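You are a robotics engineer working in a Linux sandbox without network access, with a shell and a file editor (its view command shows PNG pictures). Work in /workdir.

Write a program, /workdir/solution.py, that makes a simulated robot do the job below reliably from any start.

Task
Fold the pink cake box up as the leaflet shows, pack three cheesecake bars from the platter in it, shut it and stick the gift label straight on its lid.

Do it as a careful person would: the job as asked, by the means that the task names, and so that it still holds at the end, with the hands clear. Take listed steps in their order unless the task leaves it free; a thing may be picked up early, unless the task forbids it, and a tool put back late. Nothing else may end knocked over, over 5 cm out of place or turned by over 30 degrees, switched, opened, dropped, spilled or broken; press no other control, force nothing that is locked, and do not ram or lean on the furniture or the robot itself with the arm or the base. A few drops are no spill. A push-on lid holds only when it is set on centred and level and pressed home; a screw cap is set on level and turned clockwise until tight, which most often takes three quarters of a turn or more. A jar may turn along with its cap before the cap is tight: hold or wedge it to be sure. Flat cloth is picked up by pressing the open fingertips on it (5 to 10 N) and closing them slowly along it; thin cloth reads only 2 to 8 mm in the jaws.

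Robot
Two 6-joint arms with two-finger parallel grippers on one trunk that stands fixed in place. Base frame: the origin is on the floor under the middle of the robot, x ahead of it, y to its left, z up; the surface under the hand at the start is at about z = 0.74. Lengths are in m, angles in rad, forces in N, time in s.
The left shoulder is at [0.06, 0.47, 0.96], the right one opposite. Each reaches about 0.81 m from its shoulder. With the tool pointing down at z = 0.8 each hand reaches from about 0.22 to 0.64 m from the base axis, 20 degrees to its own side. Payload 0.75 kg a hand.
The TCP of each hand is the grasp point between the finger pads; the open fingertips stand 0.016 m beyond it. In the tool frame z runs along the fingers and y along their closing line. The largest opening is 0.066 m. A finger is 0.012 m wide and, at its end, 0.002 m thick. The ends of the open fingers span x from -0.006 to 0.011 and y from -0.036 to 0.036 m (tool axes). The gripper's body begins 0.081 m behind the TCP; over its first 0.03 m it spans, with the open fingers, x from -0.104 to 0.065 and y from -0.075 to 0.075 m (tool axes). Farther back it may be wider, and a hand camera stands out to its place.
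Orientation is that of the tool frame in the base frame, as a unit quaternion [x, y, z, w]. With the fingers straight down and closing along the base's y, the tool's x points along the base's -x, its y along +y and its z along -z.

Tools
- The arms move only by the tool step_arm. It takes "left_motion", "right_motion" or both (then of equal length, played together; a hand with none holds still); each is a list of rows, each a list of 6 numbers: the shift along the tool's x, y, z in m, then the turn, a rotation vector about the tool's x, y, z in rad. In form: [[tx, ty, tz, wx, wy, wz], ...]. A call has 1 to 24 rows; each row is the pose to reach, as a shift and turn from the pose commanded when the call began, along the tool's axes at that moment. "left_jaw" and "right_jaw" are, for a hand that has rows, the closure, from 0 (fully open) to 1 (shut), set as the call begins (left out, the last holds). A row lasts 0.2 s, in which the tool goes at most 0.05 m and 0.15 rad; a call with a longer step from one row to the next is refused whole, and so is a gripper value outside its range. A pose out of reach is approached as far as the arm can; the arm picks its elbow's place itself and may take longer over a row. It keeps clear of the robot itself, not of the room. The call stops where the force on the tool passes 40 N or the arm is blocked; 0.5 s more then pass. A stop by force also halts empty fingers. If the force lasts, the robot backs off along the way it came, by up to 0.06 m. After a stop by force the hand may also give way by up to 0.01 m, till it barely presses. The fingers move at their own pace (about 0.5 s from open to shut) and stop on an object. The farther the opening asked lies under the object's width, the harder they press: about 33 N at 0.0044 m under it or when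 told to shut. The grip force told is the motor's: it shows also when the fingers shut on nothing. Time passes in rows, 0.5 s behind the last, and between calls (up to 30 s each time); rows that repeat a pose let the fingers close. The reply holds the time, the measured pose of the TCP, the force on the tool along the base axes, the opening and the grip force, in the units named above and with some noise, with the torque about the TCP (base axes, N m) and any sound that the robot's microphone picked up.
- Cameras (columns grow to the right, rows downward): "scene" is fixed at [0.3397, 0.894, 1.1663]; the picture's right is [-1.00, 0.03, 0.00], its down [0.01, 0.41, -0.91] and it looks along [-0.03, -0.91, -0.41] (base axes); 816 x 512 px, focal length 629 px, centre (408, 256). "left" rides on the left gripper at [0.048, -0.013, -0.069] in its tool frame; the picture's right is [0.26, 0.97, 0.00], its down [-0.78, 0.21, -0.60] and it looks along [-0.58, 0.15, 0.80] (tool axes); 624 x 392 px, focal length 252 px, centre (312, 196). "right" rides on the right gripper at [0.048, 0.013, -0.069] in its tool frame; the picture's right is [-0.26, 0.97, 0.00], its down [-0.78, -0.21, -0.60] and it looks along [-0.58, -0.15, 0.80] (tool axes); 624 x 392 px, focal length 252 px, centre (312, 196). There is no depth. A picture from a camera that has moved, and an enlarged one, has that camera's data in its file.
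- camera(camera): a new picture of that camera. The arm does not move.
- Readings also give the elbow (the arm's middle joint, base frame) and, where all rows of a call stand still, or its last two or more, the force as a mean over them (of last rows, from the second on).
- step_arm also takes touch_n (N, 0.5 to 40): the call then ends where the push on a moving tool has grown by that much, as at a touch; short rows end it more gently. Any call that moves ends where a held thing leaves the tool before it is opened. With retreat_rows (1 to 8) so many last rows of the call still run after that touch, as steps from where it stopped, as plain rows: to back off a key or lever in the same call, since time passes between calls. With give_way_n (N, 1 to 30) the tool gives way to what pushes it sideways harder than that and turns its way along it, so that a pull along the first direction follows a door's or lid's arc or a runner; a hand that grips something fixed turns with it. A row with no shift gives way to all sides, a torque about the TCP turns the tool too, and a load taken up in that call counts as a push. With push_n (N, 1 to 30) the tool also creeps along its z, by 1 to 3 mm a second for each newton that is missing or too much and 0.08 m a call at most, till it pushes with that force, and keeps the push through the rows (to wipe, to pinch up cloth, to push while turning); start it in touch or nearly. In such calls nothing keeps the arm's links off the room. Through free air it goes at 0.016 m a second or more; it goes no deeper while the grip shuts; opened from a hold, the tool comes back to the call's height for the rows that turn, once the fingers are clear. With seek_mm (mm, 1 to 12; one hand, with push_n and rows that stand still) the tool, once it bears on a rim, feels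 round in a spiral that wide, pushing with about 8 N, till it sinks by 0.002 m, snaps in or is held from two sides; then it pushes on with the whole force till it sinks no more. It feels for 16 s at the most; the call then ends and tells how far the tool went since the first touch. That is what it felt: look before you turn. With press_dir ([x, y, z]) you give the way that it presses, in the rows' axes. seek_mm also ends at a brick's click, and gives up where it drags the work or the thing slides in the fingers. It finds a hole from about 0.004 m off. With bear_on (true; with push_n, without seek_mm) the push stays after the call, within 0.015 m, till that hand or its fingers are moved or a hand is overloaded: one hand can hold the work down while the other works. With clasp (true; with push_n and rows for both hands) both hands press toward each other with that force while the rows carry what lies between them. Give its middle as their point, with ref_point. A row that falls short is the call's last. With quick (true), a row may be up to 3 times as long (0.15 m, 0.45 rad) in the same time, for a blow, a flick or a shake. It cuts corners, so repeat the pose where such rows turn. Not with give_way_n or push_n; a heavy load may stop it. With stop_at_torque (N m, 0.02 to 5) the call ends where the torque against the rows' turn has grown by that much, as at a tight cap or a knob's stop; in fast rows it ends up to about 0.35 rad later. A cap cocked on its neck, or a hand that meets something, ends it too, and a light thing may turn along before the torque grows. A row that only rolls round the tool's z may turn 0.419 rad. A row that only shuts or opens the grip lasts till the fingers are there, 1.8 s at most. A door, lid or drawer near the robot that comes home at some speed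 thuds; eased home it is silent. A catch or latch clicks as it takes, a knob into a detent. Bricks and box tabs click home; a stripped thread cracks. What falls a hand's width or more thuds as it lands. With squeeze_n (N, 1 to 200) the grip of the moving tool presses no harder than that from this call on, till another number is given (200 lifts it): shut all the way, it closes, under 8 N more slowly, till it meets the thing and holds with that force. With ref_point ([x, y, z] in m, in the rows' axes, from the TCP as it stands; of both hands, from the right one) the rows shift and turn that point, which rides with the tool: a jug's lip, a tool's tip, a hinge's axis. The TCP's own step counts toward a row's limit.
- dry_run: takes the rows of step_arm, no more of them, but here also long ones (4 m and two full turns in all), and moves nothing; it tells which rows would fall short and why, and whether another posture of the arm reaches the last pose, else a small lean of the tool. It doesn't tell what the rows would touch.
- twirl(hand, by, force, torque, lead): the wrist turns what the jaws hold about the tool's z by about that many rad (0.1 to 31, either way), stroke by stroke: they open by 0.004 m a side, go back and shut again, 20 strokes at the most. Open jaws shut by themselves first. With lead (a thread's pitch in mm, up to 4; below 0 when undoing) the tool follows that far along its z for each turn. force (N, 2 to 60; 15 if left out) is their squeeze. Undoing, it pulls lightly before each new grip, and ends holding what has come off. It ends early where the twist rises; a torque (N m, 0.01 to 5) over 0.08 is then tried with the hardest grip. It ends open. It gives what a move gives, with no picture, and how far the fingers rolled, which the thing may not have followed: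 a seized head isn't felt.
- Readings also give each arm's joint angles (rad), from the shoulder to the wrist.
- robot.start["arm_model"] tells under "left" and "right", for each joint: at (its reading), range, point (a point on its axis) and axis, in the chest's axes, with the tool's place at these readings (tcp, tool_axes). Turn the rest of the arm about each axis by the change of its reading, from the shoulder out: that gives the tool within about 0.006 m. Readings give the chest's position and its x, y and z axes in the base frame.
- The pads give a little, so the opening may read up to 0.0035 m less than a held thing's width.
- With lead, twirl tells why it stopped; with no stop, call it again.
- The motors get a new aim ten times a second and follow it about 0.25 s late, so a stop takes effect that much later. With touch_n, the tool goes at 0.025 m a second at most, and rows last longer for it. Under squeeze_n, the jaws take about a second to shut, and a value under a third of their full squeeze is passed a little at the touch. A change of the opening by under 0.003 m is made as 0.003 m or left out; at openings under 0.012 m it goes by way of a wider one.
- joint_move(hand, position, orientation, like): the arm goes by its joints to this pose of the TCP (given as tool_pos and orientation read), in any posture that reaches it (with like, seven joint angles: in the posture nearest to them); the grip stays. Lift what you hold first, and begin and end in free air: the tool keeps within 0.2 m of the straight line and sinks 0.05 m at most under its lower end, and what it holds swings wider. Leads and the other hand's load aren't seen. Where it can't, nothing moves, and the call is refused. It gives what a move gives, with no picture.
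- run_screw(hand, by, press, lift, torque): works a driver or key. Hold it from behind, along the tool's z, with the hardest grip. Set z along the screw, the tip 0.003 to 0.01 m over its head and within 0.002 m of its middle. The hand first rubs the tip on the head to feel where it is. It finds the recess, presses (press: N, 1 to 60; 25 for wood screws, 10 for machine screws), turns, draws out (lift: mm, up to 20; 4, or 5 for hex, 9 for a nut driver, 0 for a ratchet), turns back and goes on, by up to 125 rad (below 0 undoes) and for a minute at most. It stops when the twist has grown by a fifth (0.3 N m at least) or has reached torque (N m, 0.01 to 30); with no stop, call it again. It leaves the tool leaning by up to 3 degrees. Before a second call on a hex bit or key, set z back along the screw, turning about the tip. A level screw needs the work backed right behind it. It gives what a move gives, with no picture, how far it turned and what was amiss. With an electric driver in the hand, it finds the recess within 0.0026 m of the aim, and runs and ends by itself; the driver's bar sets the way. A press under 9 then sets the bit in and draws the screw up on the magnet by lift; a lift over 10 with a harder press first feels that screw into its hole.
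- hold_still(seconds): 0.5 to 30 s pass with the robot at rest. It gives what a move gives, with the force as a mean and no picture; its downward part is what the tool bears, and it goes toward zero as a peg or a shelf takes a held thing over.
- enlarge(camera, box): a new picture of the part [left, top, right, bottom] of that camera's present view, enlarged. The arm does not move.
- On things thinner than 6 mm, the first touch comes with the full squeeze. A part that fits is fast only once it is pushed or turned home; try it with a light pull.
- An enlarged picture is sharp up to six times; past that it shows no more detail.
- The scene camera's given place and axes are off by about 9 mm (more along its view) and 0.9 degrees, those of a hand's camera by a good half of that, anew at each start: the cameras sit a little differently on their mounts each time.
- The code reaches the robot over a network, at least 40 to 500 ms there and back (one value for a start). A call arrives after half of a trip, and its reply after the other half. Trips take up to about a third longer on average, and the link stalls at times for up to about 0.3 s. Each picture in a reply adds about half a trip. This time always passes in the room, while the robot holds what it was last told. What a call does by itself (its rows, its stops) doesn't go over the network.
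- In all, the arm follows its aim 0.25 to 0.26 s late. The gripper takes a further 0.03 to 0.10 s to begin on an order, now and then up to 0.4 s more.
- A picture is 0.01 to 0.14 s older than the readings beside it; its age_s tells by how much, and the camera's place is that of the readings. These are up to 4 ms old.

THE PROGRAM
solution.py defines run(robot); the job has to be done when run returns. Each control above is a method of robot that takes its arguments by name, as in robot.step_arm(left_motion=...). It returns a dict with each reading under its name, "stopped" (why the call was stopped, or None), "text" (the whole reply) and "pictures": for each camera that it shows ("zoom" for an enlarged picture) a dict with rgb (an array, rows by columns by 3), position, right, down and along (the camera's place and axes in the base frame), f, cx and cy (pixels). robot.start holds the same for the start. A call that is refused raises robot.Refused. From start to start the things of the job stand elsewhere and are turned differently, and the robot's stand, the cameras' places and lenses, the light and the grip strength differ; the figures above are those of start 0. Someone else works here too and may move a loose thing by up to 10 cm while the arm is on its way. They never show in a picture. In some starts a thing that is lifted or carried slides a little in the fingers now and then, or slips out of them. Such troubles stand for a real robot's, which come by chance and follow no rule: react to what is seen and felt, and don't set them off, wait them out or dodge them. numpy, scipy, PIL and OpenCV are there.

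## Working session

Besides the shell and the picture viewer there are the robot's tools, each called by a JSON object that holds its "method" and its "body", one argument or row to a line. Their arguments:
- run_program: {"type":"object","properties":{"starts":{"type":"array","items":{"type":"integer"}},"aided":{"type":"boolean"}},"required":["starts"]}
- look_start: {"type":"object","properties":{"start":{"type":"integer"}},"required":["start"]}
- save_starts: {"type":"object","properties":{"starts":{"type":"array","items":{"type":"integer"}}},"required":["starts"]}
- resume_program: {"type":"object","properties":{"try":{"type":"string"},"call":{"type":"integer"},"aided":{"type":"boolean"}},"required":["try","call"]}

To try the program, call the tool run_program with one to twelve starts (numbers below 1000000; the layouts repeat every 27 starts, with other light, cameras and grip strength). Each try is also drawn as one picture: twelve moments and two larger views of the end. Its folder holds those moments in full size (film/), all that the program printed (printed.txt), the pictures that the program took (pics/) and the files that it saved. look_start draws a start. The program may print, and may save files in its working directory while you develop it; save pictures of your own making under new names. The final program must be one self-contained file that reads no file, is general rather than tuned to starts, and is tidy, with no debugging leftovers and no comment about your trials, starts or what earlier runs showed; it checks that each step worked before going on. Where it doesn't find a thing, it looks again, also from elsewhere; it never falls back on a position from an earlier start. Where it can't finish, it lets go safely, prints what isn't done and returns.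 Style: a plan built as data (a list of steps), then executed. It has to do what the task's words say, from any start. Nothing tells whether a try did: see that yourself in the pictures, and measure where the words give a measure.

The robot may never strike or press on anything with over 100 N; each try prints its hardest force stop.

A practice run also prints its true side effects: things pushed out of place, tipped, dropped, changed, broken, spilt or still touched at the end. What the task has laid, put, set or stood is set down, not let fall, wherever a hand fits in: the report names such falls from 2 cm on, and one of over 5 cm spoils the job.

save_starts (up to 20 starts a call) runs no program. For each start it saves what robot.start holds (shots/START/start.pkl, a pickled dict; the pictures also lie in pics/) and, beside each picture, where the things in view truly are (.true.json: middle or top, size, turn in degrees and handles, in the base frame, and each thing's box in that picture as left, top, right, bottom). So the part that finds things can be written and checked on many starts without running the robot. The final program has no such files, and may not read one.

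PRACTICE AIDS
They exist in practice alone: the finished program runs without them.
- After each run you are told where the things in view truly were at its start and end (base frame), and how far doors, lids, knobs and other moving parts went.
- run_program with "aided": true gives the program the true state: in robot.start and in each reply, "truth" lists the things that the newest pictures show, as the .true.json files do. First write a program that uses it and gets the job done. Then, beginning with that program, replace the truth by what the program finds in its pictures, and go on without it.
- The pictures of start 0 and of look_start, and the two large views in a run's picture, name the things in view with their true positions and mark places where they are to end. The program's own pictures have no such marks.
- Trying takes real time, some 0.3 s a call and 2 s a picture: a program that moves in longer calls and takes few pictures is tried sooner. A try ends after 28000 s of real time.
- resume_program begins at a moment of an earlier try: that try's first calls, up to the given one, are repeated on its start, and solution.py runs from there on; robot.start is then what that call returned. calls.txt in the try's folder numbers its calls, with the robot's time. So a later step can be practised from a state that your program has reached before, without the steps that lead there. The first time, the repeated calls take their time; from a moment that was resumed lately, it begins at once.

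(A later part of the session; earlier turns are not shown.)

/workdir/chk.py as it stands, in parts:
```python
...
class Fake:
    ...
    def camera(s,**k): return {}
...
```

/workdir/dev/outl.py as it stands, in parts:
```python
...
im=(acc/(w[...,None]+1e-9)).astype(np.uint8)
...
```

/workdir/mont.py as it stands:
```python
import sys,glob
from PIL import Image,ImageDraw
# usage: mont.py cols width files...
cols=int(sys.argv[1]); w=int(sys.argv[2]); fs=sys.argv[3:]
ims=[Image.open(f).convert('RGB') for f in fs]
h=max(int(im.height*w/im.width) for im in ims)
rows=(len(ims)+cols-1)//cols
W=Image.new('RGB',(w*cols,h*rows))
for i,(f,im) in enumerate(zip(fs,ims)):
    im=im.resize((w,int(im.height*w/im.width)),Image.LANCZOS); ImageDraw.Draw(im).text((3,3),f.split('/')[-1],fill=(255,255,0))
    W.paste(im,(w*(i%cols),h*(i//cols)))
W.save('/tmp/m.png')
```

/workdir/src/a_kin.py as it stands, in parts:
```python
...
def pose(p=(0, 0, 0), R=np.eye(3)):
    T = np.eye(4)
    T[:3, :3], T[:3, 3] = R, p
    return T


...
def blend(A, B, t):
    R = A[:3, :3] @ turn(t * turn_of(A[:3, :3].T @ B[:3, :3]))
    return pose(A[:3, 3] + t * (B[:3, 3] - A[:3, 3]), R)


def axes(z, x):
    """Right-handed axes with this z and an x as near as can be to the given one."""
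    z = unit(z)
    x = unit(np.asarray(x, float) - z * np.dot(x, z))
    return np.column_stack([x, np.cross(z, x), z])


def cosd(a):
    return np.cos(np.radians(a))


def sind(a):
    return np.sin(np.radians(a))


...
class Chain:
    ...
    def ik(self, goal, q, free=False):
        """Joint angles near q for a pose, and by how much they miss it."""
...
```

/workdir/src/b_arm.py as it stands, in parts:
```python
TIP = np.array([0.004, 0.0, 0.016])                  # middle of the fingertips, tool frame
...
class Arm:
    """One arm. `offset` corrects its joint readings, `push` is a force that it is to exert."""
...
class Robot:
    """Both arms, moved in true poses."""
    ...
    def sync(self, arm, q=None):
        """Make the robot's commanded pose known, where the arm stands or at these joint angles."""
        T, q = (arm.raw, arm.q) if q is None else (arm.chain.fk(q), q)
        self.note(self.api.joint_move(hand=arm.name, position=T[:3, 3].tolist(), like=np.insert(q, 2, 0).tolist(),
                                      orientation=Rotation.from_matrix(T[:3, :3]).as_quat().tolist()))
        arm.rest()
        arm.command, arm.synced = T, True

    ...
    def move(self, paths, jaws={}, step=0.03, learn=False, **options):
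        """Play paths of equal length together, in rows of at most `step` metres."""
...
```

View /tmp/m.png

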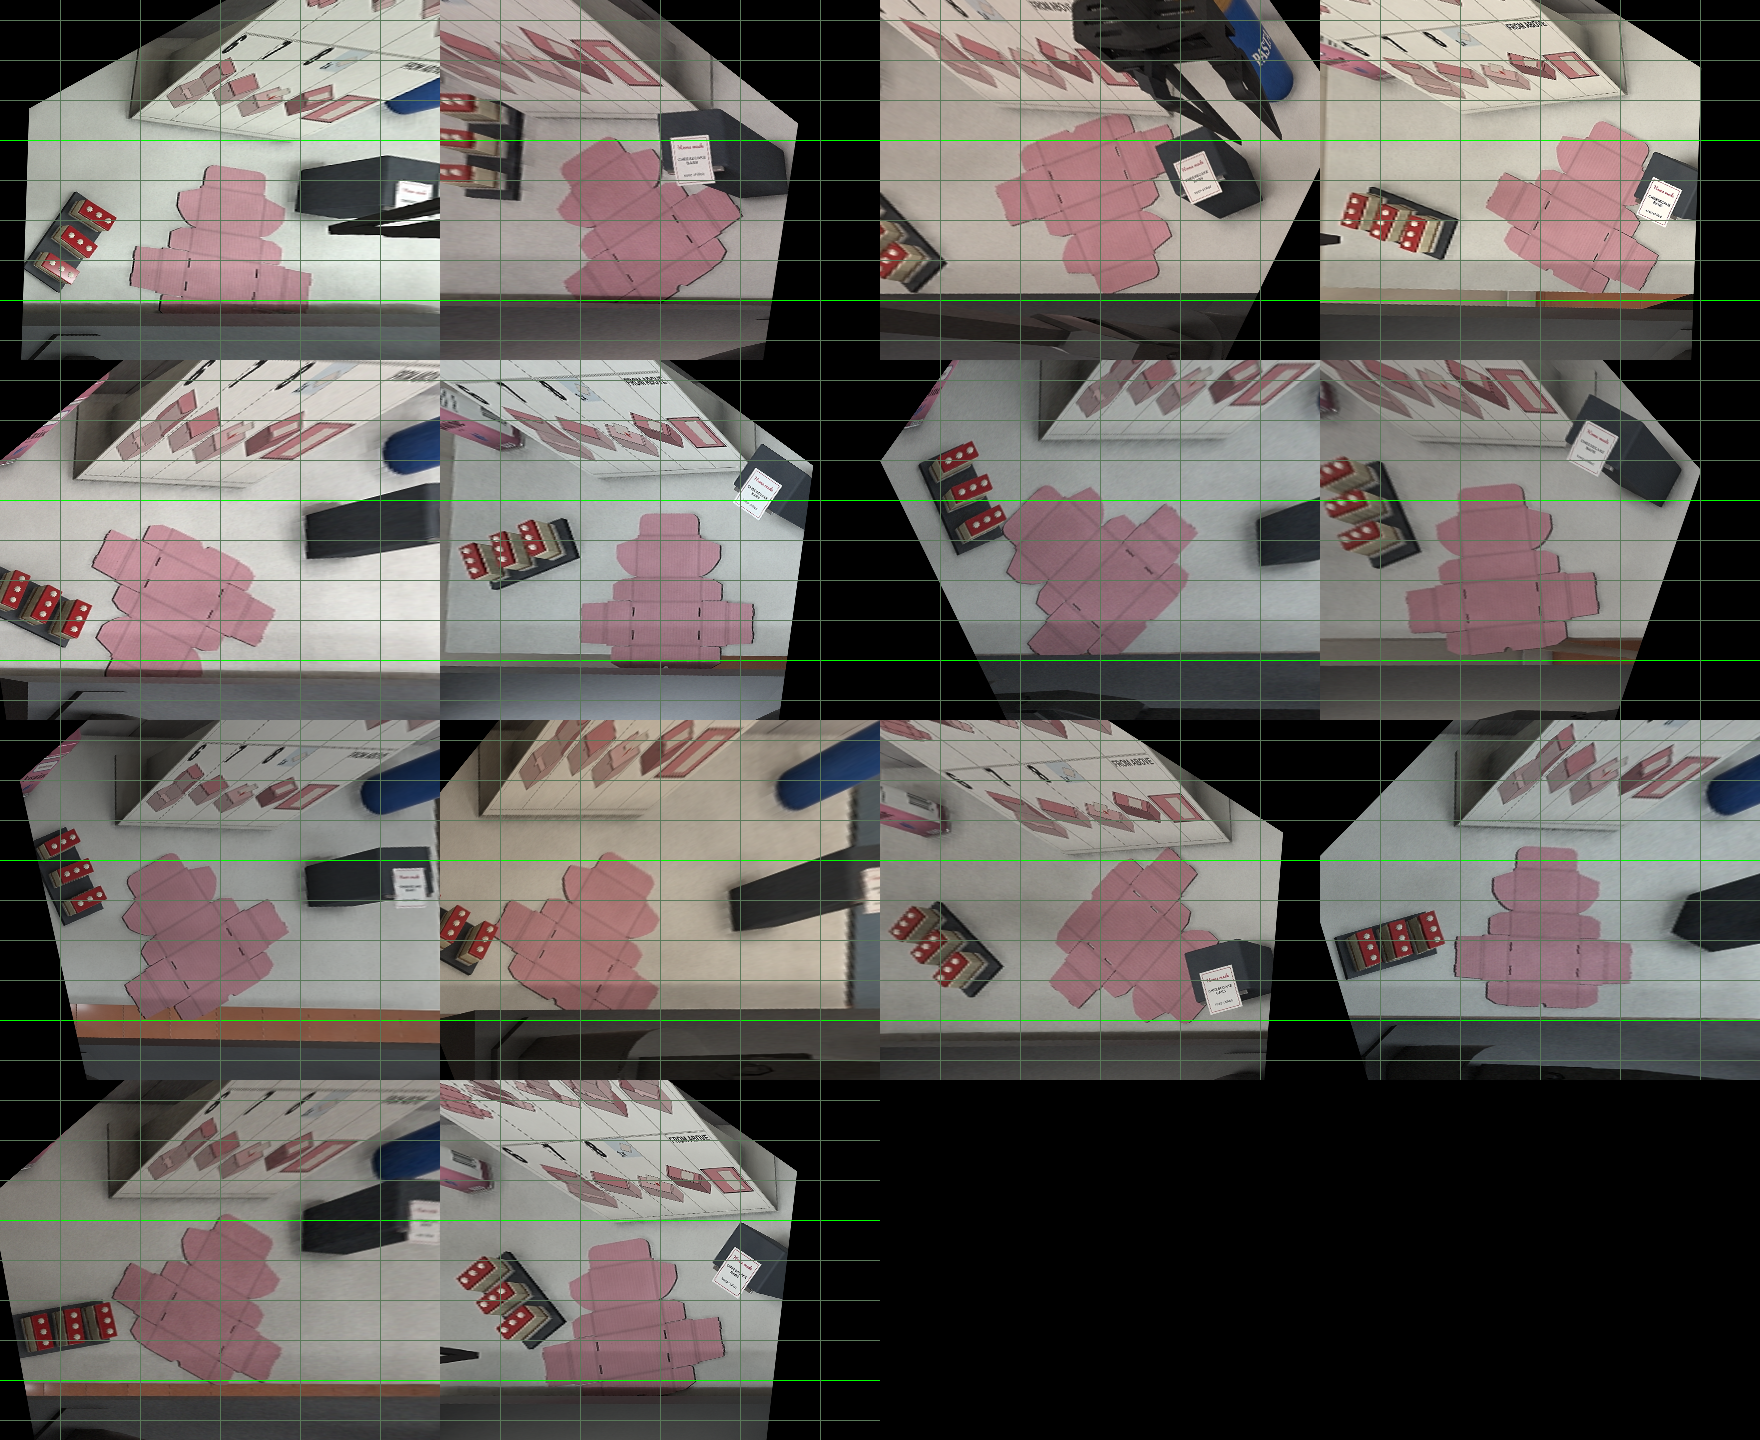

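```bash
cd /workdir && python3 mont.py 3 624 shots/2/pics/000_left.png shots/7/pics/000_right.png shots/9/pics/000_right.png $(ls runs/064_start5/pics/*_left.png | head -2) $(ls runs/063_start5/pics/*_right.png | head -1); python3 dev/outl.py >/dev/null; python3 dev/ba.py | head -6 | cut -c1-900; python3 dev/cal.py | grep -A1 -B1 'res std' | cut -c1-200; python3 mont.py 3 624 shots/2/pics/000_left.png shots/7/pics/000_right.png shots/9/pics/000_right.png $(ls runs/064_start5/pics/*_left.png | head -2) $(ls runs/063_start5/pics/*_right.png | head -1); python3 -c "import cv2,scipy,numpy;print(cv2.__version__,scipy.__version__,numpy.__version__)"
```

```text
0 0.15920186153091856 {'left': array([0.00305315, 0.0030097 ]), 'right': array([0.00162386, 0.0032806 ])}
1 0.1563524872538972 {'left': array([0.00403599, 0.00419619]), 'right': array([0.00331334, 0.00413881])}
2 0.1532649929961763 {'left': array([0.00422555, 0.00429006]), 'right': array([0.00301899, 0.00442632])}
3 0.15319693859612207 {'left': array([0.00416936, 0.00414244]), 'right': array([0.00339138, 0.00423177])}
[[142.8, -101.8, 142.6, -64.7], [142.1, -57.7, 156.1, -57.7], [158.6, -53.6, 223.8, -50.3], [222.9, -51.8, 224.9, -41.9], [224.4, -18.1, 224.5, 17.9], [224.6, 41.9, 224.5, 51.9], [223.4, 51.3, 158.5, 54.3], [156.1, 58.4, 141.9, 58.5], [143.0, 65.0, 142.9, 101.8], [141.2, 103.2, 117.3, 116.7], [116.6, 116.4, 92.3, 118.0], [91.3, 124.2, 103.8, 130.0], [104.4, 130.3, 121.0, 146.0], [121.2, 146.7, 136.0, 168.4], [136.4, 170.7, 136.3, 204.1], [133.1, 205.8, 83.2, 223.5], [77.6, 231.3, 77.6, 268.5], [60.0, 287.0, -0.0, 287.1]]
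r [ 2.5 -4.3  4.1  1.5  0.5 -2.2] | r [ 2.6  1.   5.7 -0.3 -0.5 -2.4] | r [ 3.3 -3.2  4.1 -0.6  1.1 -2.6] | r [ 1.8 -1.5  4.9  1.6  0.4 -2. ] | r [ 2.8  1.2  4.  -1.8 -0.6 -1.9] | r [ 1.8  1.3  5.1  0.  -0.6 -2.4] | r [ 3.3 -0.7  5.8  0.1  1.3 -2.4] | r [ 2.2  3.1  4.4 -1.2 -0.9 -2.3] | r [ 3.1 -0.4  5.4 -0.6 -1.2 -2.3] | r [ 3.6 -3.4  3.2 -1.8  1.3 -1.9] | r [ 3.   2.   6.1 -0.6  1.  -2.5] | r [ 2.5  1.8  5.3  1.  -1.4 -1.7] | r [ 4.9 -0.5  5.  -1.2  2.  -2. ] | r [ 2.4 -4.6  5.3 -1.9 -0.2 -1.9] | r [ 1.6 -0.2  5.2  1.   0.9 -2.3] | r [ 1.9 -1.9  6.4  0.9 -0.8 -2.1] | r [ 3.2 -3.1  5.3  0.2  0.6 -2.6] | r [ 1.3  1.3  5.7  1.5 -0.9 -1.5] | r [ 2.3 -1.2  4.8 -0.4  0.3 -2.6] | l [-1.7  6.9 11.9 -0.8 -0.9  2. ] | l [-2.   2.2 10.1 -1.2 -1.7  1.2] | l [ 0.8  5.4 10.4 -0.2  0.4  2.6] | l [-3.8  1.1 10.3 -1.  -1.6  1.1] | l [ 1.8  5.1 10.5  0.1  0.4  2.6] | l [-0.8  3.1 12.4 -1.3 -1.2  1.4] | 
[ 1.01 -0.12  0.15 -2.37 -0.8   0.4   1.13 -1.3   4.1  -0.13  0.19  0.12]
res std [0.48 0.3  0.27 0.14 0.21 0.13]
0 [ 1.01 -0.25  0.33 -2.37 -0.92  0.32] [ 0.44  0.3   1.96  0.86  0.85 -1.38] [ 1  1  1  1 -1 -1]
--
[ 0.44 -0.2   0.55 -0.21 -1.87 -1.38  0.36  4.12  8.71  0.31  0.2   0.27]
res std [0.52 0.8  0.77 0.73 0.49 0.15]
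22 [ 0.42  0.24 -0.3  -0.11 -0.99 -1.63] [ 1.09  0.74  1.15 -0.22  1.06 -0.33] [ 1  1 -1 -1 -1 -1]
4.12.0 1.16.1 2.3.5
```

View /tmp/m.png

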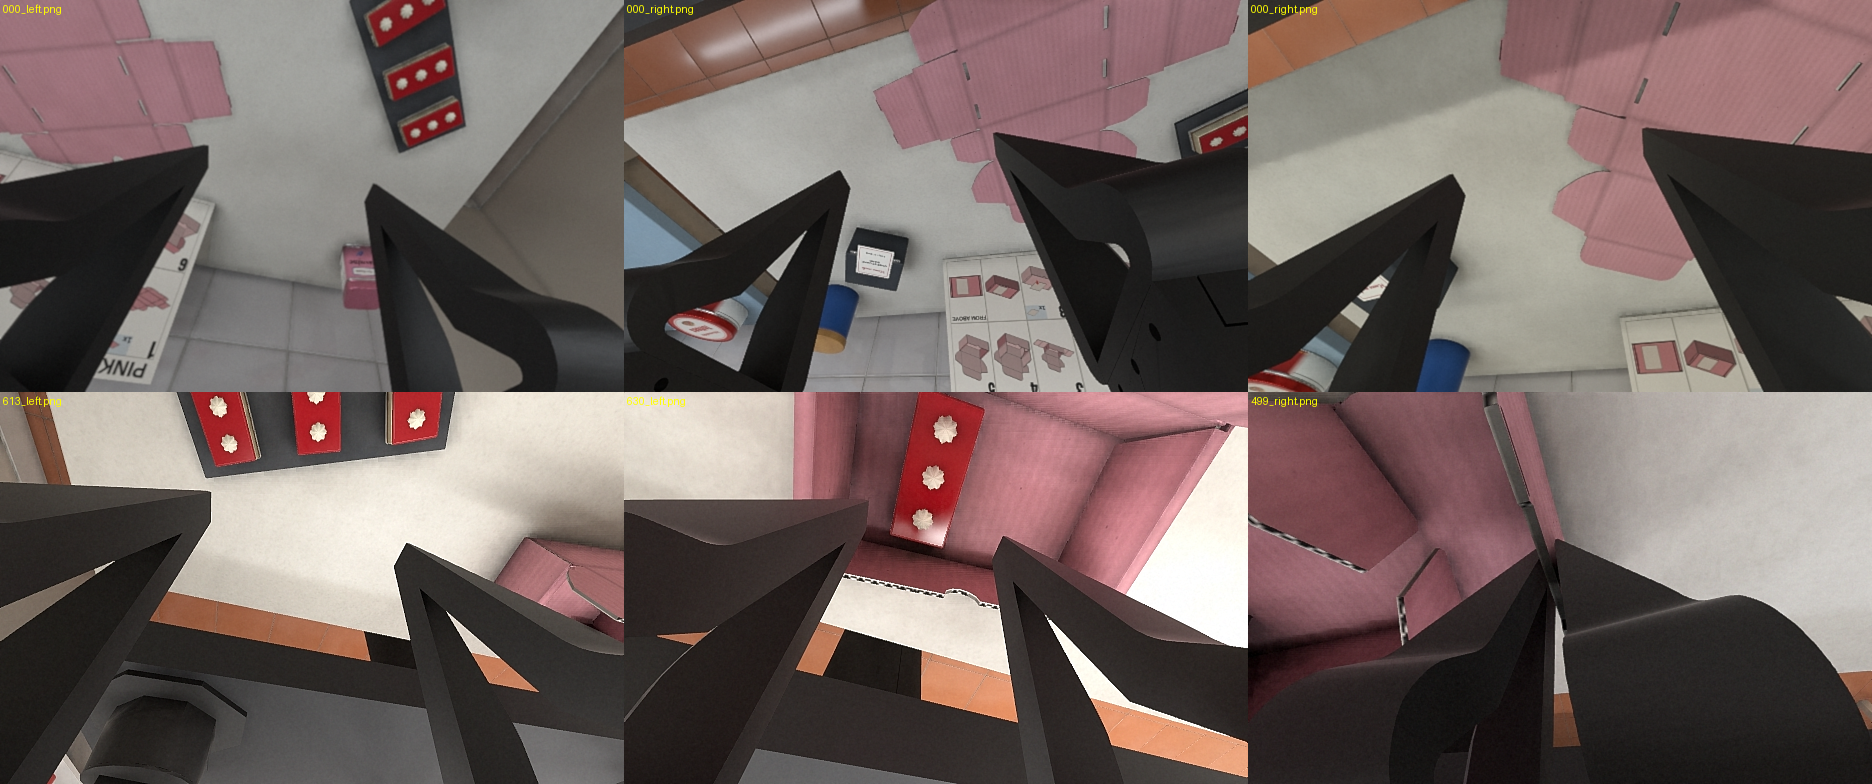

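```bash
cd /workdir && python3 - <<'E'
import pickle,numpy as np
for s in range(14):
    st=pickle.load(open(f'shots/{s}/start.pkl','rb'))
    print(s,st['left_tool_pos'],st['left_orientation'],st['right_tool_pos'],st['right_orientation'],round(st['pictures']['scene']['f']),round(st['pictures']['left']['f']))
E
cp src/exp.py dev/exp_aided_v1.py
cat > dev/survey_exp.py <<'E'

SURVEY = [  # fingertip, lean of the fingers forward and inward, bearing of the camera's view
    ((0.29, 0.30, 1.00), (12, 0), 0),
    ((0.36, 0.17, 0.99), (22, 8), 25),
    ((0.33, 0.24, 0.90), (0, 40), 90),
    ((0.46, 0.22, 0.92), (-10, 12), 125),
    ((0.50, 0.14, 0.93), (-12, 8), 170),
    ((0.29, 0.16, 0.89), (25, 10), 40),
]
def survey_pose(s, tip, lean, bearing):
    z = (np.tan(np.radians(lean[0])), s * np.tan(np.radians(lean[1])), -1)
    R = axes(z, (-cosd(bearing), -s * sind(bearing), 0))
    return pose(np.array(tip) * (1, -s, 1) - R @ TIP, R)

def run(robot):
    import pickle
    b = Robot(robot); log = []
    for a in b.arms: b.sync(a)
    for stop in SURVEY:
        b.move({b.left: [survey_pose(-1, *stop)], b.right: [survey_pose(1, *stop)]}, {a: 0 for a in b.arms}, step=0.04)
        for a in b.arms:
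            r = robot.camera(camera=a.name)
            log.append((a.name, a.q, a.raw, r['pictures'][a.name], r.get('truth')))
    b.move({b.left: [survey_pose(-1, *SURVEY[0])], b.right: [survey_pose(1, *SURVEY[0])]}, step=0.04)
    r = robot.camera(camera='scene'); log.append(('scene', None, None, r['pictures']['scene'], r.get('truth')))
    print(robot.hold_still(seconds=0.5)['time_s'])
    pickle.dump((dict(robot.start), log), open('log.pkl', 'wb'))
E
cat src/a_kin.py src/b_arm.py dev/survey_exp.py > solution.py; python3 - <<'E'
import pickle,numpy as np,solution as S
np.set_printoptions(precision=2,suppress=True)
st=pickle.load(open('shots/5/start.pkl','rb'))
for n,s in(('left',-1),('right',1)):
    a=S.Arm(n,st); q=a.q; T0=a.raw
    for stop in S.SURVEY+S.SURVEY[:1]:
        T=S.survey_pose(s,*stop); lo=9
        for t in np.linspace(0,1,12): q,e=a.chain.ik(S.blend(T0,T,t),q); lo=min(lo,abs(q[4]))
        T0=T; print(n,q,round(e,4),round(lo,2))
E
```

```text
0 [0.358, 0.316, 0.9933] [0.001, 1.0, 0.004, -0.008] [0.2842, -0.0438, 1.0508] [-0.004, 1.0, -0.011, -0.006] 629 252
1 [0.3853, 0.263, 1.0523] [0.002, 1.0, 0.006, -0.008] [0.2851, -0.042, 1.0734] [-0.003, 1.0, -0.01, -0.005] 703 252
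2 [0.3663, 0.3308, 1.0721] [0.002, 1.0, 0.004, -0.009] [0.393, -0.6075, 0.9369] [0.002, 1.0, 0.005, -0.012] 703 252
3 [0.3297, 0.2577, 1.0605] [0.002, 1.0, 0.006, -0.008] [0.344, -0.0769, 1.0006] [-0.003, 1.0, -0.009, -0.006] 624 252
4 [0.3049, 0.4381, 1.0442] [0.001, 1.0, 0.002, -0.009] [0.283, 0.0442, 0.9452] [-0.004, 1.0, -0.011, -0.004] 661 252
5 [0.3967, 0.3758, 1.0592] [0.0, 1.0, 0.002, -0.01] [0.2826, -0.0589, 1.0592] [-0.002, 1.0, -0.01, -0.005] 703 252
6 [0.3545, 0.2682, 1.0473] [0.002, 1.0, 0.006, -0.009] [0.2844, -0.0462, 1.0508] [-0.002, 1.0, -0.011, -0.005] 703 252
7 [0.3792, 0.3433, 1.0239] [0.001, 1.0, 0.003, -0.009] [0.2841, -0.0462, 1.0509] [-0.003, 1.0, -0.011, -0.006] 703 252
8 [0.342, 0.2409, 1.0703] [0.001, 1.0, 0.006, -0.008] [0.341, -0.0865, 0.9775] [-0.003, 1.0, -0.009, -0.007] 684 252
9 [0.3503, 0.4283, 1.0469] [0.001, 1.0, 0.001, -0.009] [0.2827, 0.0428, 0.9443] [-0.004, 1.0, -0.012, -0.005] 700 252
10 [0.3566, 0.2186, 1.0554] [0.001, 1.0, 0.007, -0.009] [0.3439, -0.0743, 1.0044] [-0.003, 1.0, -0.009, -0.006] 682 252
11 [0.383, 0.2998, 1.075] [0.0, 1.0, 0.005, -0.009] [0.3447, -0.0692, 0.9678] [-0.004, 1.0, -0.009, -0.007] 703 252
12 [0.3222, 0.2662, 1.0686] [0.002, 1.0, 0.006, -0.008] [0.2858, -0.0334, 1.0592] [-0.004, 1.0, -0.011, -0.006] 647 252
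13 [0.4136, 0.421, 0.9717] [0.002, 1.0, 0.002, -0.01] [0.2863, 0.0106, 0.9454] [-0.004, 1.0, -0.01, -0.005] 682 252
left [ 0.73 -0.33  2.07 -0.15  1.25  0.77] 0.0 1.25
left [ 0.89  0.01  1.8  -0.25  1.    0.54] 0.0 1.0
left [ 0.34 -0.01  2.28  0.93  0.86 -1.87] 0.0 0.63
left [ 0.45  0.48  1.33  0.26  1.41 -1.78] 0.0 0.86
left [ 0.56  0.88  0.58  0.23  1.78 -2.38] 0.0 1.41
left [ 1.1   0.03  2.16 -0.51  0.67  0.72] 0.0 0.58
left [ 0.73 -0.33  2.07 -0.15  1.25  0.77] 0.0 0.67
right [ 0.73 -0.33  2.07 -0.15  1.25  0.77] 0.0 1.25
right [ 0.89  0.01  1.8  -0.25  1.    0.54] 0.0 1.0
right [ 0.34 -0.01  2.28  0.93  0.86 -1.87] 0.0 0.63
right [ 0.45  0.48  1.33  0.26  1.41 -1.78] 0.0 0.86
right [ 0.56  0.88  0.58  0.23  1.79 -2.38] 0.0 1.41
right [ 1.1   0.03  2.16 -0.51  0.66  0.72] 0.0 0.58
right [ 0.73 -0.33  2.07 -0.15  1.25  0.77] 0.0 0.66
```

{"method": "run_program", "body": {
  "starts": [0,2,7,9],
  "aided": true
}}

```text
start 0: the program ran to its end; ended at 22 s after 23 calls; force stops 0; side effects: none; picture: runs/074_start0/film.png
truly, at the start (base frame, m): pink cake box middle [0.252, -0.017, 0.741], turned -99.0 degrees; cheesecake bar middle [0.346, 0.375, 0.758], turned 53.0 degrees; pink cake box inside top [0.255, -0.018, 0.743], turned -99.0 degrees; cheesecake bar middle [0.282, 0.42, 0.758], turned 57.0 degrees; cheesecake bar middle [0.41, 0.33, 0.758], turned 58.0 degrees; gift label middle [0.427, -0.271, 0.815], turned -99.0 degrees; platter middle [0.346, 0.375, 0.743], turned 55.0 degrees; pink cake box left inner wall middle [0.281, 0.175, 0.741], turned to 0.0 degrees (shut 90.0, open 0.0); pink cake box back wall middle [0.339, -0.031, 0.741], turned to -0.0 degrees (shut 90.0, open 0.0); pink cake box left wall top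 middle [0.276, 0.141, 0.741], turned to 0.0 degrees (shut 90.0, open 0.0); pink cake box right back ear middle [0.319, -0.144, 0.741], turned to 0.0 degrees (shut 90.0, open 0.0); pink cake box right outer wall middle [0.232, -0.14, 0.741], turned to -0.0 degrees (shut 90.0, open 0.0); pink cake box front wall middle [0.165, -0.003, 0.741], turned to -0.0 degrees (shut 90.0, open 0.0); pink cake box lid middle [0.424, -0.044, 0.741], turned to -0.0 degrees (shut 90.0, open 0.0); pink cake box left outer wall middle [0.271, 0.107, 0.741], turned to -0.0 degrees (shut 90.0, open 0.0); pink cake box right wall top middle [0.227, -0.175, 0.741], turned to 0.0 degrees (shut 90.0, open 0.0)
truly, at the end (base frame, m): pink cake box middle [0.252, -0.017, 0.741], turned -99.0 degrees; cheesecake bar middle [0.346, 0.375, 0.758], turned 53.0 degrees; pink cake box inside top [0.255, -0.018, 0.743], turned -99.0 degrees; cheesecake bar middle [0.282, 0.42, 0.758], turned 57.0 degrees; cheesecake bar middle [0.41, 0.33, 0.758], turned 58.0 degrees; gift label middle [0.427, -0.271, 0.815], turned -99.0 degrees; platter middle [0.346, 0.375, 0.743], turned 55.0 degrees; pink cake box right inner wall middle [0.222, -0.209, 0.741], turned to 0.0 degrees (shut 90.0, open 0.0); label feeder middle [0.465, -0.277, 0.777], turned -99.0 degrees; pink cake box left inner wall middle [0.281, 0.175, 0.741], turned to 0.0 degrees (shut 90.0, open 0.0); pink cake box right wall top middle [0.227, -0.175, 0.741], turned to 0.0 degrees (shut 90.0, open 0.0); pink cake box right back ear middle [0.319, -0.144, 0.741], turned to 0.0 degrees (shut 90.0, open 0.0); pink cake box left wall top middle [0.276, 0.141, 0.741], turned to 0.0 degrees (shut 90.0, open 0.0); pink cake box right outer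 wall middle [0.232, -0.14, 0.741], turned to -0.0 degrees (shut 90.0, open 0.0); pink cake box right lid wing middle [0.408, -0.148, 0.741], turned to 0.0 degrees (shut 90.0, open 0.0); pink cake box left outer wall middle [0.271, 0.107, 0.741], turned to -0.0 degrees (shut 90.0, open 0.0)
truly, parts that move: pink cake box left inner wall turns from 90 (shut) to 0 (open) degrees: 0 at the start, 0 to 0 on the way, 0 at the end; pink cake box back wall turns from 90 (shut) to 0 (open) degrees: -0 at the start, -0 to -0 on the way, -0 at the end; pink cake box left wall top turns from 90 (shut) to 0 (open) degrees: 0 at the start, 0 to 0 on the way, 0 at the end; pink cake box right back ear turns from 90 (shut) to 0 (open) degrees: 0 at the start, 0 to 0 on the way, 0 at the end; pink cake box right outer wall turns from 90 (shut) to 0 (open) degrees: -0 at the start, -0 to -0 on the way, -0 at the end; pink cake box front wall turns from 90 (shut) to 0 (open) degrees: -0 at the start, -0 to -0 on the way, -0 at the end; pink cake box lid turns from 90 (shut) to 0 (open) degrees: -0 at the start, -0 to -0 on the way, -0 at the end; pink cake box left outer wall turns from 90 (shut) to 0 (open) degrees: -0 at the start, -0 to -0 on the way, -0 at the end
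21.7

start 2: the program ran to its end; ended at 29 s after 23 calls; force stops 0; side effects: none; picture: runs/074_start2/film.png
truly, at the start (base frame, m): pink cake box middle [0.498, 0.003, 0.741], turned 109.0 degrees; cheesecake bar middle [0.336, 0.481, 0.758], turned -50.0 degrees; pink cake box inside top [0.494, 0.002, 0.743], turned 109.0 degrees; cheesecake bar middle [0.278, 0.428, 0.758], turned -45.0 degrees; cheesecake bar middle [0.394, 0.533, 0.758], turned -46.0 degrees; gift label middle [0.426, -0.362, 0.815], turned -67.0 degrees; label feeder middle [0.461, -0.347, 0.777], turned -67.0 degrees; platter middle [0.336, 0.481, 0.743], turned -48.0 degrees; pink cake box right inner wall middle [0.434, 0.186, 0.741], turned to 0.0 degrees (shut 90.0, open 0.0); lid middle [0.729, -0.445, 0.866], turned -20.0 degrees; pink cake box right wall top middle [0.445, 0.154, 0.741], turned to 0.0 degrees (shut 90.0, open 0.0); pink cake box right outer wall middle [0.457, 0.121, 0.741], turned to -0.0 degrees (shut 90.0, open 0.0); stoneware jar middle [0.729, -0.445, 0.801], turned -20.0 degrees; pink cake box right back ear middle [0.378, 0.083, 0.741], turned to 0.0 degrees (shut 90.0, open 0.0); pink cake box right front ear middle [0.542, 0.14, 0.741], turned to -0.0 degrees (shut 90.0, open 0.0); pink cake box right lid wing middle [0.298, 0.044, 0.741], turned to 0.0 degrees (shut 90.0, open 0.0)
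truly, at the end (base frame, m): pink cake box middle [0.498, 0.003, 0.741], turned 109.0 degrees; cheesecake bar middle [0.336, 0.481, 0.758], turned -50.0 degrees; pink cake box inside top [0.494, 0.002, 0.743], turned 109.0 degrees; cheesecake bar middle [0.278, 0.428, 0.758], turned -45.0 degrees; cheesecake bar middle [0.394, 0.533, 0.758], turned -46.0 degrees; gift label middle [0.426, -0.362, 0.815], turned -67.0 degrees; label feeder middle [0.461, -0.347, 0.777], turned -67.0 degrees; pink cake box left lid wing middle [0.368, -0.154, 0.741], turned to 0.0 degrees (shut 90.0, open 0.0); pink cake box right inner wall middle [0.434, 0.186, 0.741], turned to 0.0 degrees (shut 90.0, open 0.0); platter middle [0.336, 0.481, 0.743], turned -48.0 degrees; pink cake box right wall top middle [0.445, 0.154, 0.741], turned to 0.0 degrees (shut 90.0, open 0.0); pink cake box tuck flap middle [0.256, -0.082, 0.741], turned to -0.0 degrees (shut 90.0, open 0.0); pink cake box left back ear middle [0.455, -0.134, 0.741], turned to 0.0 degrees (shut 90.0, open 0.0); pink cake box right back ear middle [0.378, 0.083, 0.741], turned to 0.0 degrees (shut 90.0, open 0.0); pink cake box right outer wall middle [0.457, 0.121, 0.741], turned to -0.0 degrees (shut 90.0, open 0.0); pink cake box lid middle [0.334, -0.055, 0.741], turned to -0.0 degrees (shut 90.0, open 0.0)
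truly, parts that move: pink cake box right inner wall turns from 90 (shut) to 0 (open) degrees: 0 at the start, 0 to 0 on the way, 0 at the end; pink cake box right wall top turns from 90 (shut) to 0 (open) degrees: 0 at the start, 0 to 0 on the way, 0 at the end; pink cake box right outer wall turns from 90 (shut) to 0 (open) degrees: -0 at the start, -0 to -0 on the way, -0 at the end; pink cake box right back ear turns from 90 (shut) to 0 (open) degrees: 0 at the start, 0 to 0 on the way, 0 at the end; pink cake box right front ear turns from 90 (shut) to 0 (open) degrees: -0 at the start, -0 to -0 on the way, -0 at the end; pink cake box right lid wing turns from 90 (shut) to 0 (open) degrees: 0 at the start, 0 to 0 on the way, 0 at the end; pink cake box left lid wing turns from 90 (shut) to 0 (open) degrees: 0 at the start, 0 to 0 on the way, 0 at the end; pink cake box tuck flap turns from 90 (shut) to 0 (open) degrees: -0 at the start, -0 to -0 on the way, -0 at the end
28.4

start 7: the program ran to its end; ended at 30 s after 23 calls; force stops 0; side effects: none; picture: runs/074_start7/film.png
truly, at the start (base frame, m): pink cake box middle [0.34, 0.064, 0.741], turned -84.0 degrees; cheesecake bar middle [0.48, 0.327, 0.758], turned 114.0 degrees; pink cake box inside top [0.344, 0.065, 0.743], turned -84.0 degrees; cheesecake bar middle [0.624, 0.387, 0.758], turned 115.0 degrees; cheesecake bar middle [0.552, 0.357, 0.758], turned 110.0 degrees; gift label middle [0.612, -0.272, 0.815], turned -119.0 degrees; pink cake box left inner wall middle [0.319, 0.257, 0.741], turned to 0.0 degrees (shut 90.0, open 0.0); pink cake box right front ear middle [0.266, -0.059, 0.741], turned to -0.0 degrees (shut 90.0, open 0.0); pink cake box left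 wall top middle [0.323, 0.223, 0.741], turned to 0.0 degrees (shut 90.0, open 0.0); pink cake box right outer wall middle [0.353, -0.06, 0.741], turned to -0.0 degrees (shut 90.0, open 0.0); pink cake box right wall top middle [0.356, -0.095, 0.741], turned to 0.0 degrees (shut 90.0, open 0.0); pink cake box left back ear middle [0.414, 0.188, 0.741], turned to 0.0 degrees (shut 90.0, open 0.0); pink cake box left outer wall middle [0.326, 0.189, 0.741], turned to -0.0 degrees (shut 90.0, open 0.0); pink cake box right inner wall middle [0.36, -0.129, 0.741], turned to 0.0 degrees (shut 90.0, open 0.0); pink cake box front wall middle [0.252, 0.055, 0.741], turned to -0.0 degrees (shut 90.0, open 0.0); platter middle [0.552, 0.357, 0.743], turned 112.0 degrees
truly, at the end (base frame, m): pink cake box middle [0.34, 0.064, 0.741], turned -84.0 degrees; cheesecake bar middle [0.48, 0.327, 0.758], turned 114.0 degrees; pink cake box inside top [0.344, 0.065, 0.743], turned -84.0 degrees; cheesecake bar middle [0.624, 0.387, 0.758], turned 115.0 degrees; cheesecake bar middle [0.552, 0.357, 0.758], turned 110.0 degrees; gift label middle [0.612, -0.272, 0.815], turned -119.0 degrees; pink cake box left inner wall middle [0.319, 0.257, 0.741], turned to 0.0 degrees (shut 90.0, open 0.0); pink cake box left wall top middle [0.323, 0.223, 0.741], turned to 0.0 degrees (shut 90.0, open 0.0); pink cake box left outer wall middle [0.326, 0.189, 0.741], turned to -0.0 degrees (shut 90.0, open 0.0); pink cake box left front ear middle [0.241, 0.17, 0.741], turned to -0.0 degrees (shut 90.0, open 0.0); pink cake box left back ear middle [0.414, 0.188, 0.741], turned to 0.0 degrees (shut 90.0, open 0.0); pink cake box right inner wall middle [0.36, -0.129, 0.741], turned to 0.0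 degrees (shut 90.0, open 0.0); pink cake box right wall top middle [0.356, -0.095, 0.741], turned to 0.0 degrees (shut 90.0, open 0.0); pink cake box left lid wing middle [0.502, 0.187, 0.741], turned to 0.0 degrees (shut 90.0, open 0.0); pink cake box right front ear middle [0.266, -0.059, 0.741], turned to -0.0 degrees (shut 90.0, open 0.0); pink cake box front wall middle [0.252, 0.055, 0.741], turned to -0.0 degrees (shut 90.0, open 0.0)
truly, parts that move: pink cake box left inner wall turns from 90 (shut) to 0 (open) degrees: 0 at the start, 0 to 0 on the way, 0 at the end; pink cake box right front ear turns from 90 (shut) to 0 (open) degrees: -0 at the start, -0 to -0 on the way, -0 at the end; pink cake box left wall top turns from 90 (shut) to 0 (open) degrees: 0 at the start, 0 to 0 on the way, 0 at the end; pink cake box right outer wall turns from 90 (shut) to 0 (open) degrees: -0 at the start, -0 to -0 on the way, -0 at the end; pink cake box right wall top turns from 90 (shut) to 0 (open) degrees: 0 at the start, 0 to 0 on the way, 0 at the end; pink cake box left back ear turns from 90 (shut) to 0 (open) degrees: 0 at the start, 0 to 0 on the way, 0 at the end; pink cake box left outer wall turns from 90 (shut) to 0 (open) degrees: -0 at the start, -0 to -0 on the way, -0 at the end; pink cake box right inner wall turns from 90 (shut) to 0 (open) degrees: 0 at the start, 0 to 0 on the way, 0 at the end
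29.6

start 9: the program ran to its end; ended at 22 s after 23 calls; force stops 0; side effects: none; picture: runs/074_start9/film.png
truly, at the start (base frame, m): pink cake box middle [0.336, 0.188, 0.741], turned -120.0 degrees; cheesecake bar middle [0.443, 0.608, 0.758], turned 154.0 degrees; pink cake box inside top [0.339, 0.186, 0.743], turned -120.0 degrees; cheesecake bar middle [0.368, 0.471, 0.758], turned 153.0 degrees; cheesecake bar middle [0.406, 0.54, 0.758], turned 149.0 degrees; gift label middle [0.431, -0.289, 0.815], turned -83.0 degrees; pink cake box right wall top middle [0.255, 0.05, 0.741], turned to 0.0 degrees (shut 90.0, open 0.0); pink cake box right outer wall middle [0.273, 0.08, 0.741], turned to -0.0 degrees (shut 90.0, open 0.0); pink cake box right inner wall middle [0.238, 0.02, 0.741], turned to 0.0 degrees (shut 90.0, open 0.0); pink cake box right back ear middle [0.352, 0.045, 0.741], turned to 0.0 degrees (shut 90.0, open 0.0); pink cake box right front ear middle [0.203, 0.132, 0.741], turned to -0.0 degrees (shut 90.0, open 0.0); pink cake box right lid wing middle [0.433, 0.008, 0.741], turned to 0.0 degrees (shut 90.0, open 0.0); pink cake box back wall middle [0.412, 0.143, 0.741], turned to -0.0 degrees (shut 90.0, open 0.0); pink cake box front wall middle [0.26, 0.232, 0.741], turned to 0.0 degrees (shut 90.0, open 0.0); pink cake box lid middle [0.486, 0.099, 0.741], turned to -0.0 degrees (shut 90.0, open 0.0); pink cake box left front ear middle [0.319, 0.331, 0.741], turned to -0.0 degrees (shut 90.0, open 0.0)
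truly, at the end (base frame, m): pink cake box middle [0.336, 0.188, 0.741], turned -120.0 degrees; cheesecake bar middle [0.443, 0.608, 0.758], turned 154.0 degrees; pink cake box inside top [0.339, 0.186, 0.743], turned -120.0 degrees; cheesecake bar middle [0.368, 0.471, 0.758], turned 153.0 degrees; cheesecake bar middle [0.406, 0.54, 0.758], turned 149.0 degrees; gift label middle [0.431, -0.289, 0.815], turned -83.0 degrees; pink cake box left front ear middle [0.319, 0.331, 0.741], turned to -0.0 degrees (shut 90.0, open 0.0); pink cake box front wall middle [0.26, 0.232, 0.741], turned to 0.0 degrees (shut 90.0, open 0.0); pink cake box left outer wall middle [0.399, 0.295, 0.741], turned to -0.0 degrees (shut 90.0, open 0.0); label feeder middle [0.468, -0.284, 0.777], turned -83.0 degrees; pink cake box left wall top middle [0.417, 0.326, 0.741], turned to 0.0 degrees (shut 90.0, open 0.0); pink cake box left inner wall middle [0.434, 0.355, 0.741], turned to 0.0 degrees (shut 90.0, open 0.0); pink cake box right front ear middle [0.203, 0.132, 0.741], turned to -0.0 degrees (shut 90.0, open 0.0); pink cake box left back ear middle [0.469, 0.243, 0.741], turned to 0.0 degrees (shut 90.0, open 0.0); pink cake box back wall middle [0.412, 0.143, 0.741], turned to -0.0 degrees (shut 90.0, open 0.0); pink cake box right outer wall middle [0.273, 0.08, 0.741], turned to -0.0 degrees (shut 90.0, open 0.0)
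truly, parts that move: pink cake box right wall top turns from 90 (shut) to 0 (open) degrees: 0 at the start, 0 to 0 on the way, 0 at the end; pink cake box right outer wall turns from 90 (shut) to 0 (open) degrees: -0 at the start, -0 to -0 on the way, -0 at the end; pink cake box right inner wall turns from 90 (shut) to 0 (open) degrees: 0 at the start, 0 to 0 on the way, 0 at the end; pink cake box right back ear turns from 90 (shut) to 0 (open) degrees: 0 at the start, 0 to 0 on the way, 0 at the end; pink cake box right front ear turns from 90 (shut) to 0 (open) degrees: -0 at the start, -0 to -0 on the way, -0 at the end; pink cake box right lid wing turns from 90 (shut) to 0 (open) degrees: 0 at the start, 0 to 0 on the way, 0 at the end; pink cake box back wall turns from 90 (shut) to 0 (open) degrees: -0 at the start, -0 to -0 on the way, -0 at the end; pink cake box front wall turns from 90 (shut) to 0 (open) degrees: 0 at the start, 0 to 0 on the way, 0 at the end
22.1
```

```bash
cd /workdir; for r in runs/07[4-9]*; do stat -c '%y %n' $r/solution.py $r/printed.txt | cut -c12-19,36-; done | paste - -
```

```text
14:15:43 runs/074_start0/solution.py	14:16:17 runs/074_start0/printed.txt
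14:15:40 runs/074_start2/solution.py	14:16:18 runs/074_start2/printed.txt
14:15:43 runs/074_start7/solution.py	14:16:22 runs/074_start7/printed.txt
14:15:42 runs/074_start9/solution.py	14:16:17 runs/074_start9/printed.txt
```

```bash
cd /workdir && python3 mont.py 4 480 $(ls runs/074_start2/pics/*.png | tail -13 | head -12)
```

```text
(no output)
```

View /tmp/m.png

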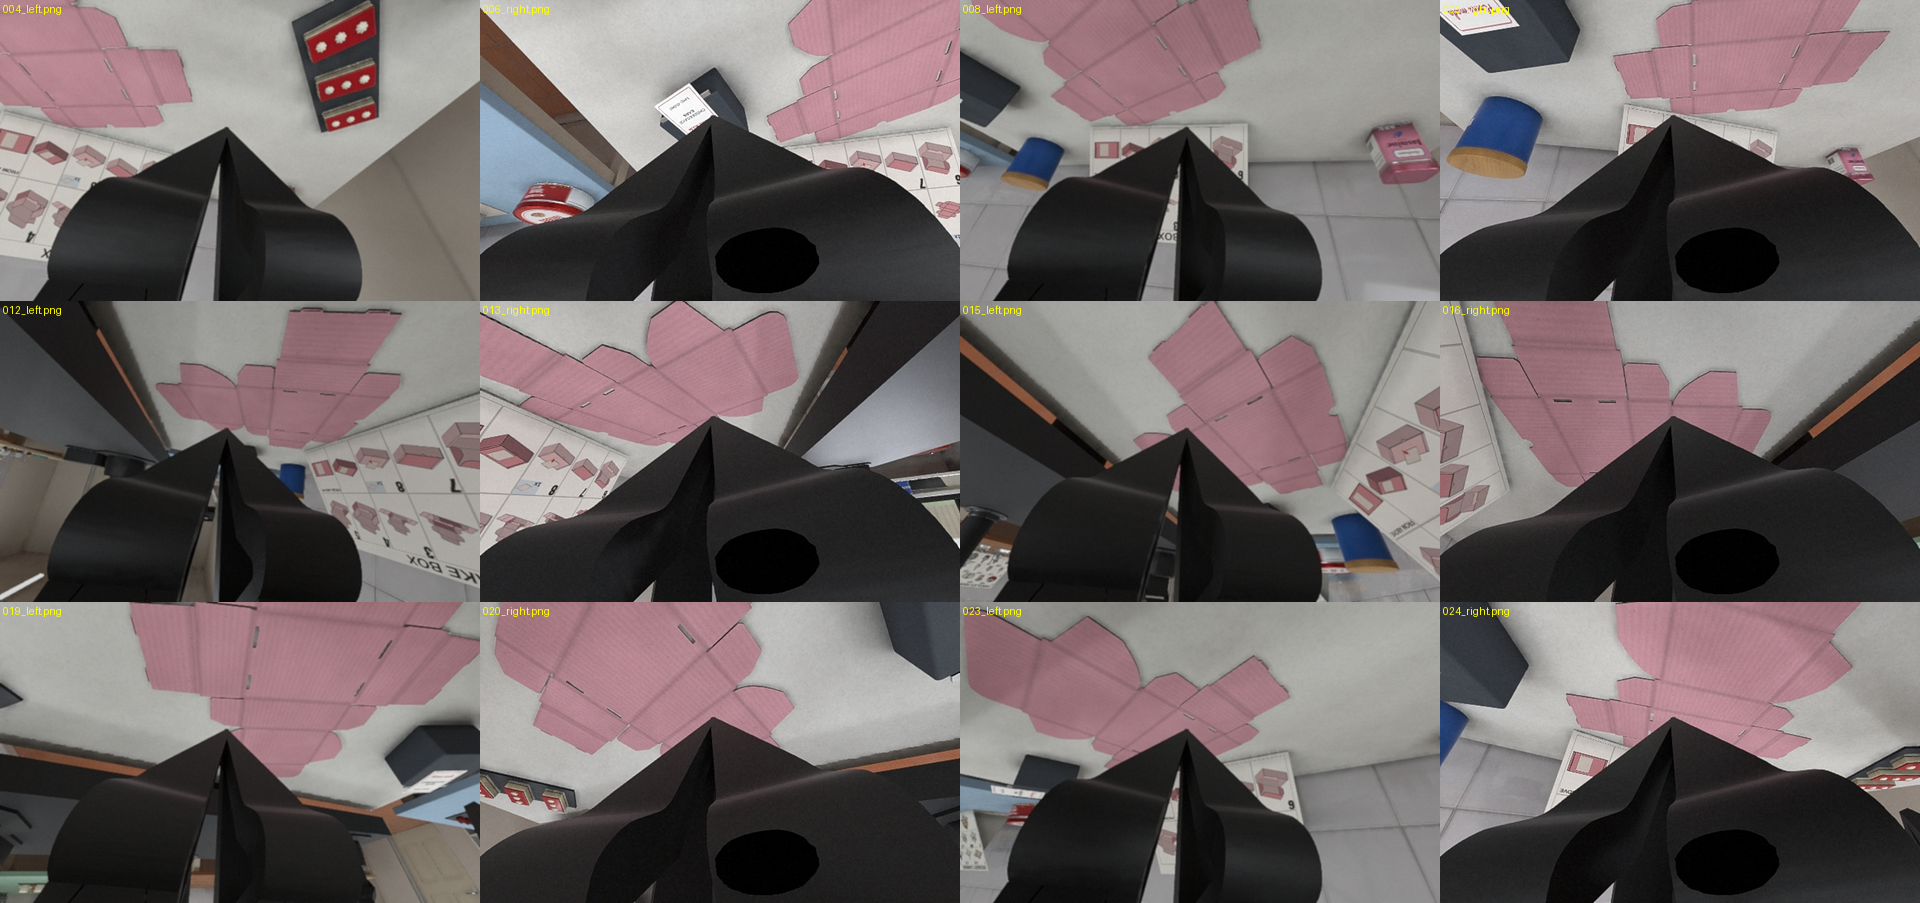

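```bash
cd /workdir && python3 dev/outl.py >/dev/null; python3 -c "
import cv2; im=cv2.imread('/tmp/m.png'); cv2.imwrite('/tmp/m.png',im[:,600:])"; python3 - <<'E'
import json,glob
seen={}
for f in glob.glob('/workdir/shots/*/pics/*.true.json'):
    for t in json.load(open(f))['things']:
        if t['name'] not in seen: seen[t['name']]=t; print(t['name'],t.get('size'),{k:v for k,v in t.items() if k in('hinge','axis','handles')})
E
```

```text
pink cake box [0.186, 0.113, 0.003] {}
cheesecake bar [0.086, 0.04, 0.025] {}
pink cake box inside [0.142, 0.086] {}
gift label [0.07, 0.09, 0.0] {}
pink cake box front wall None {'axis': [0.46, 0.89, 0.0]}
pink cake box back wall None {'axis': [-0.46, -0.89, 0.0]}
pink cake box right outer wall None {'axis': [-0.89, 0.46, 0.0]}
pink cake box right front ear None {'handles': [[0.225, -0.133, 0.741]], 'axis': [-0.89, 0.46, 0.0]}
pink cake box right back ear None {'handles': [[0.372, -0.208, 0.741]], 'axis': [-0.89, 0.46, 0.0]}
pink cake box right wall top None {'axis': [-0.89, 0.46, 0.0]}
pink cake box left outer wall None {'axis': [0.89, -0.46, 0.0]}
pink cake box left front ear None {'handles': [[0.347, 0.107, 0.741]], 'axis': [0.89, -0.46, 0.0]}
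pink cake box left back ear None {'handles': [[0.495, 0.031, 0.741]], 'axis': [0.89, -0.46, 0.0]}
pink cake box right inner wall None {'handles': [[0.261, -0.244, 0.741]], 'axis': [-0.89, 0.46, 0.0]}
pink cake box left wall top None {'axis': [0.85, 0.52, 0.0]}
platter [0.11, 0.235, 0.006] {}
pink cake box right lid wing None {'handles': [[0.473, -0.124, 0.741]], 'axis': [-1.0, 0.0, 0.0]}
pink cake box lid None {'axis': [-0.51, -0.86, 0.0]}
label feeder [0.12, 0.118, 0.075] {}
lid [0.115, 0.115, 0.027] {}
stoneware jar [0.111, 0.111, 0.122] {}
pink cake box left lid wing None {'handles': [[0.39, 0.239, 0.741]], 'axis': [0.69, 0.72, 0.0]}
pink cake box left inner wall None {'handles': [[0.197, 0.168, 0.741]], 'axis': [0.69, 0.72, 0.0]}
pink cake box tuck flap None {'handles': [[0.265, -0.255, 0.741]], 'axis': [-0.74, 0.67, 0.0]}
```

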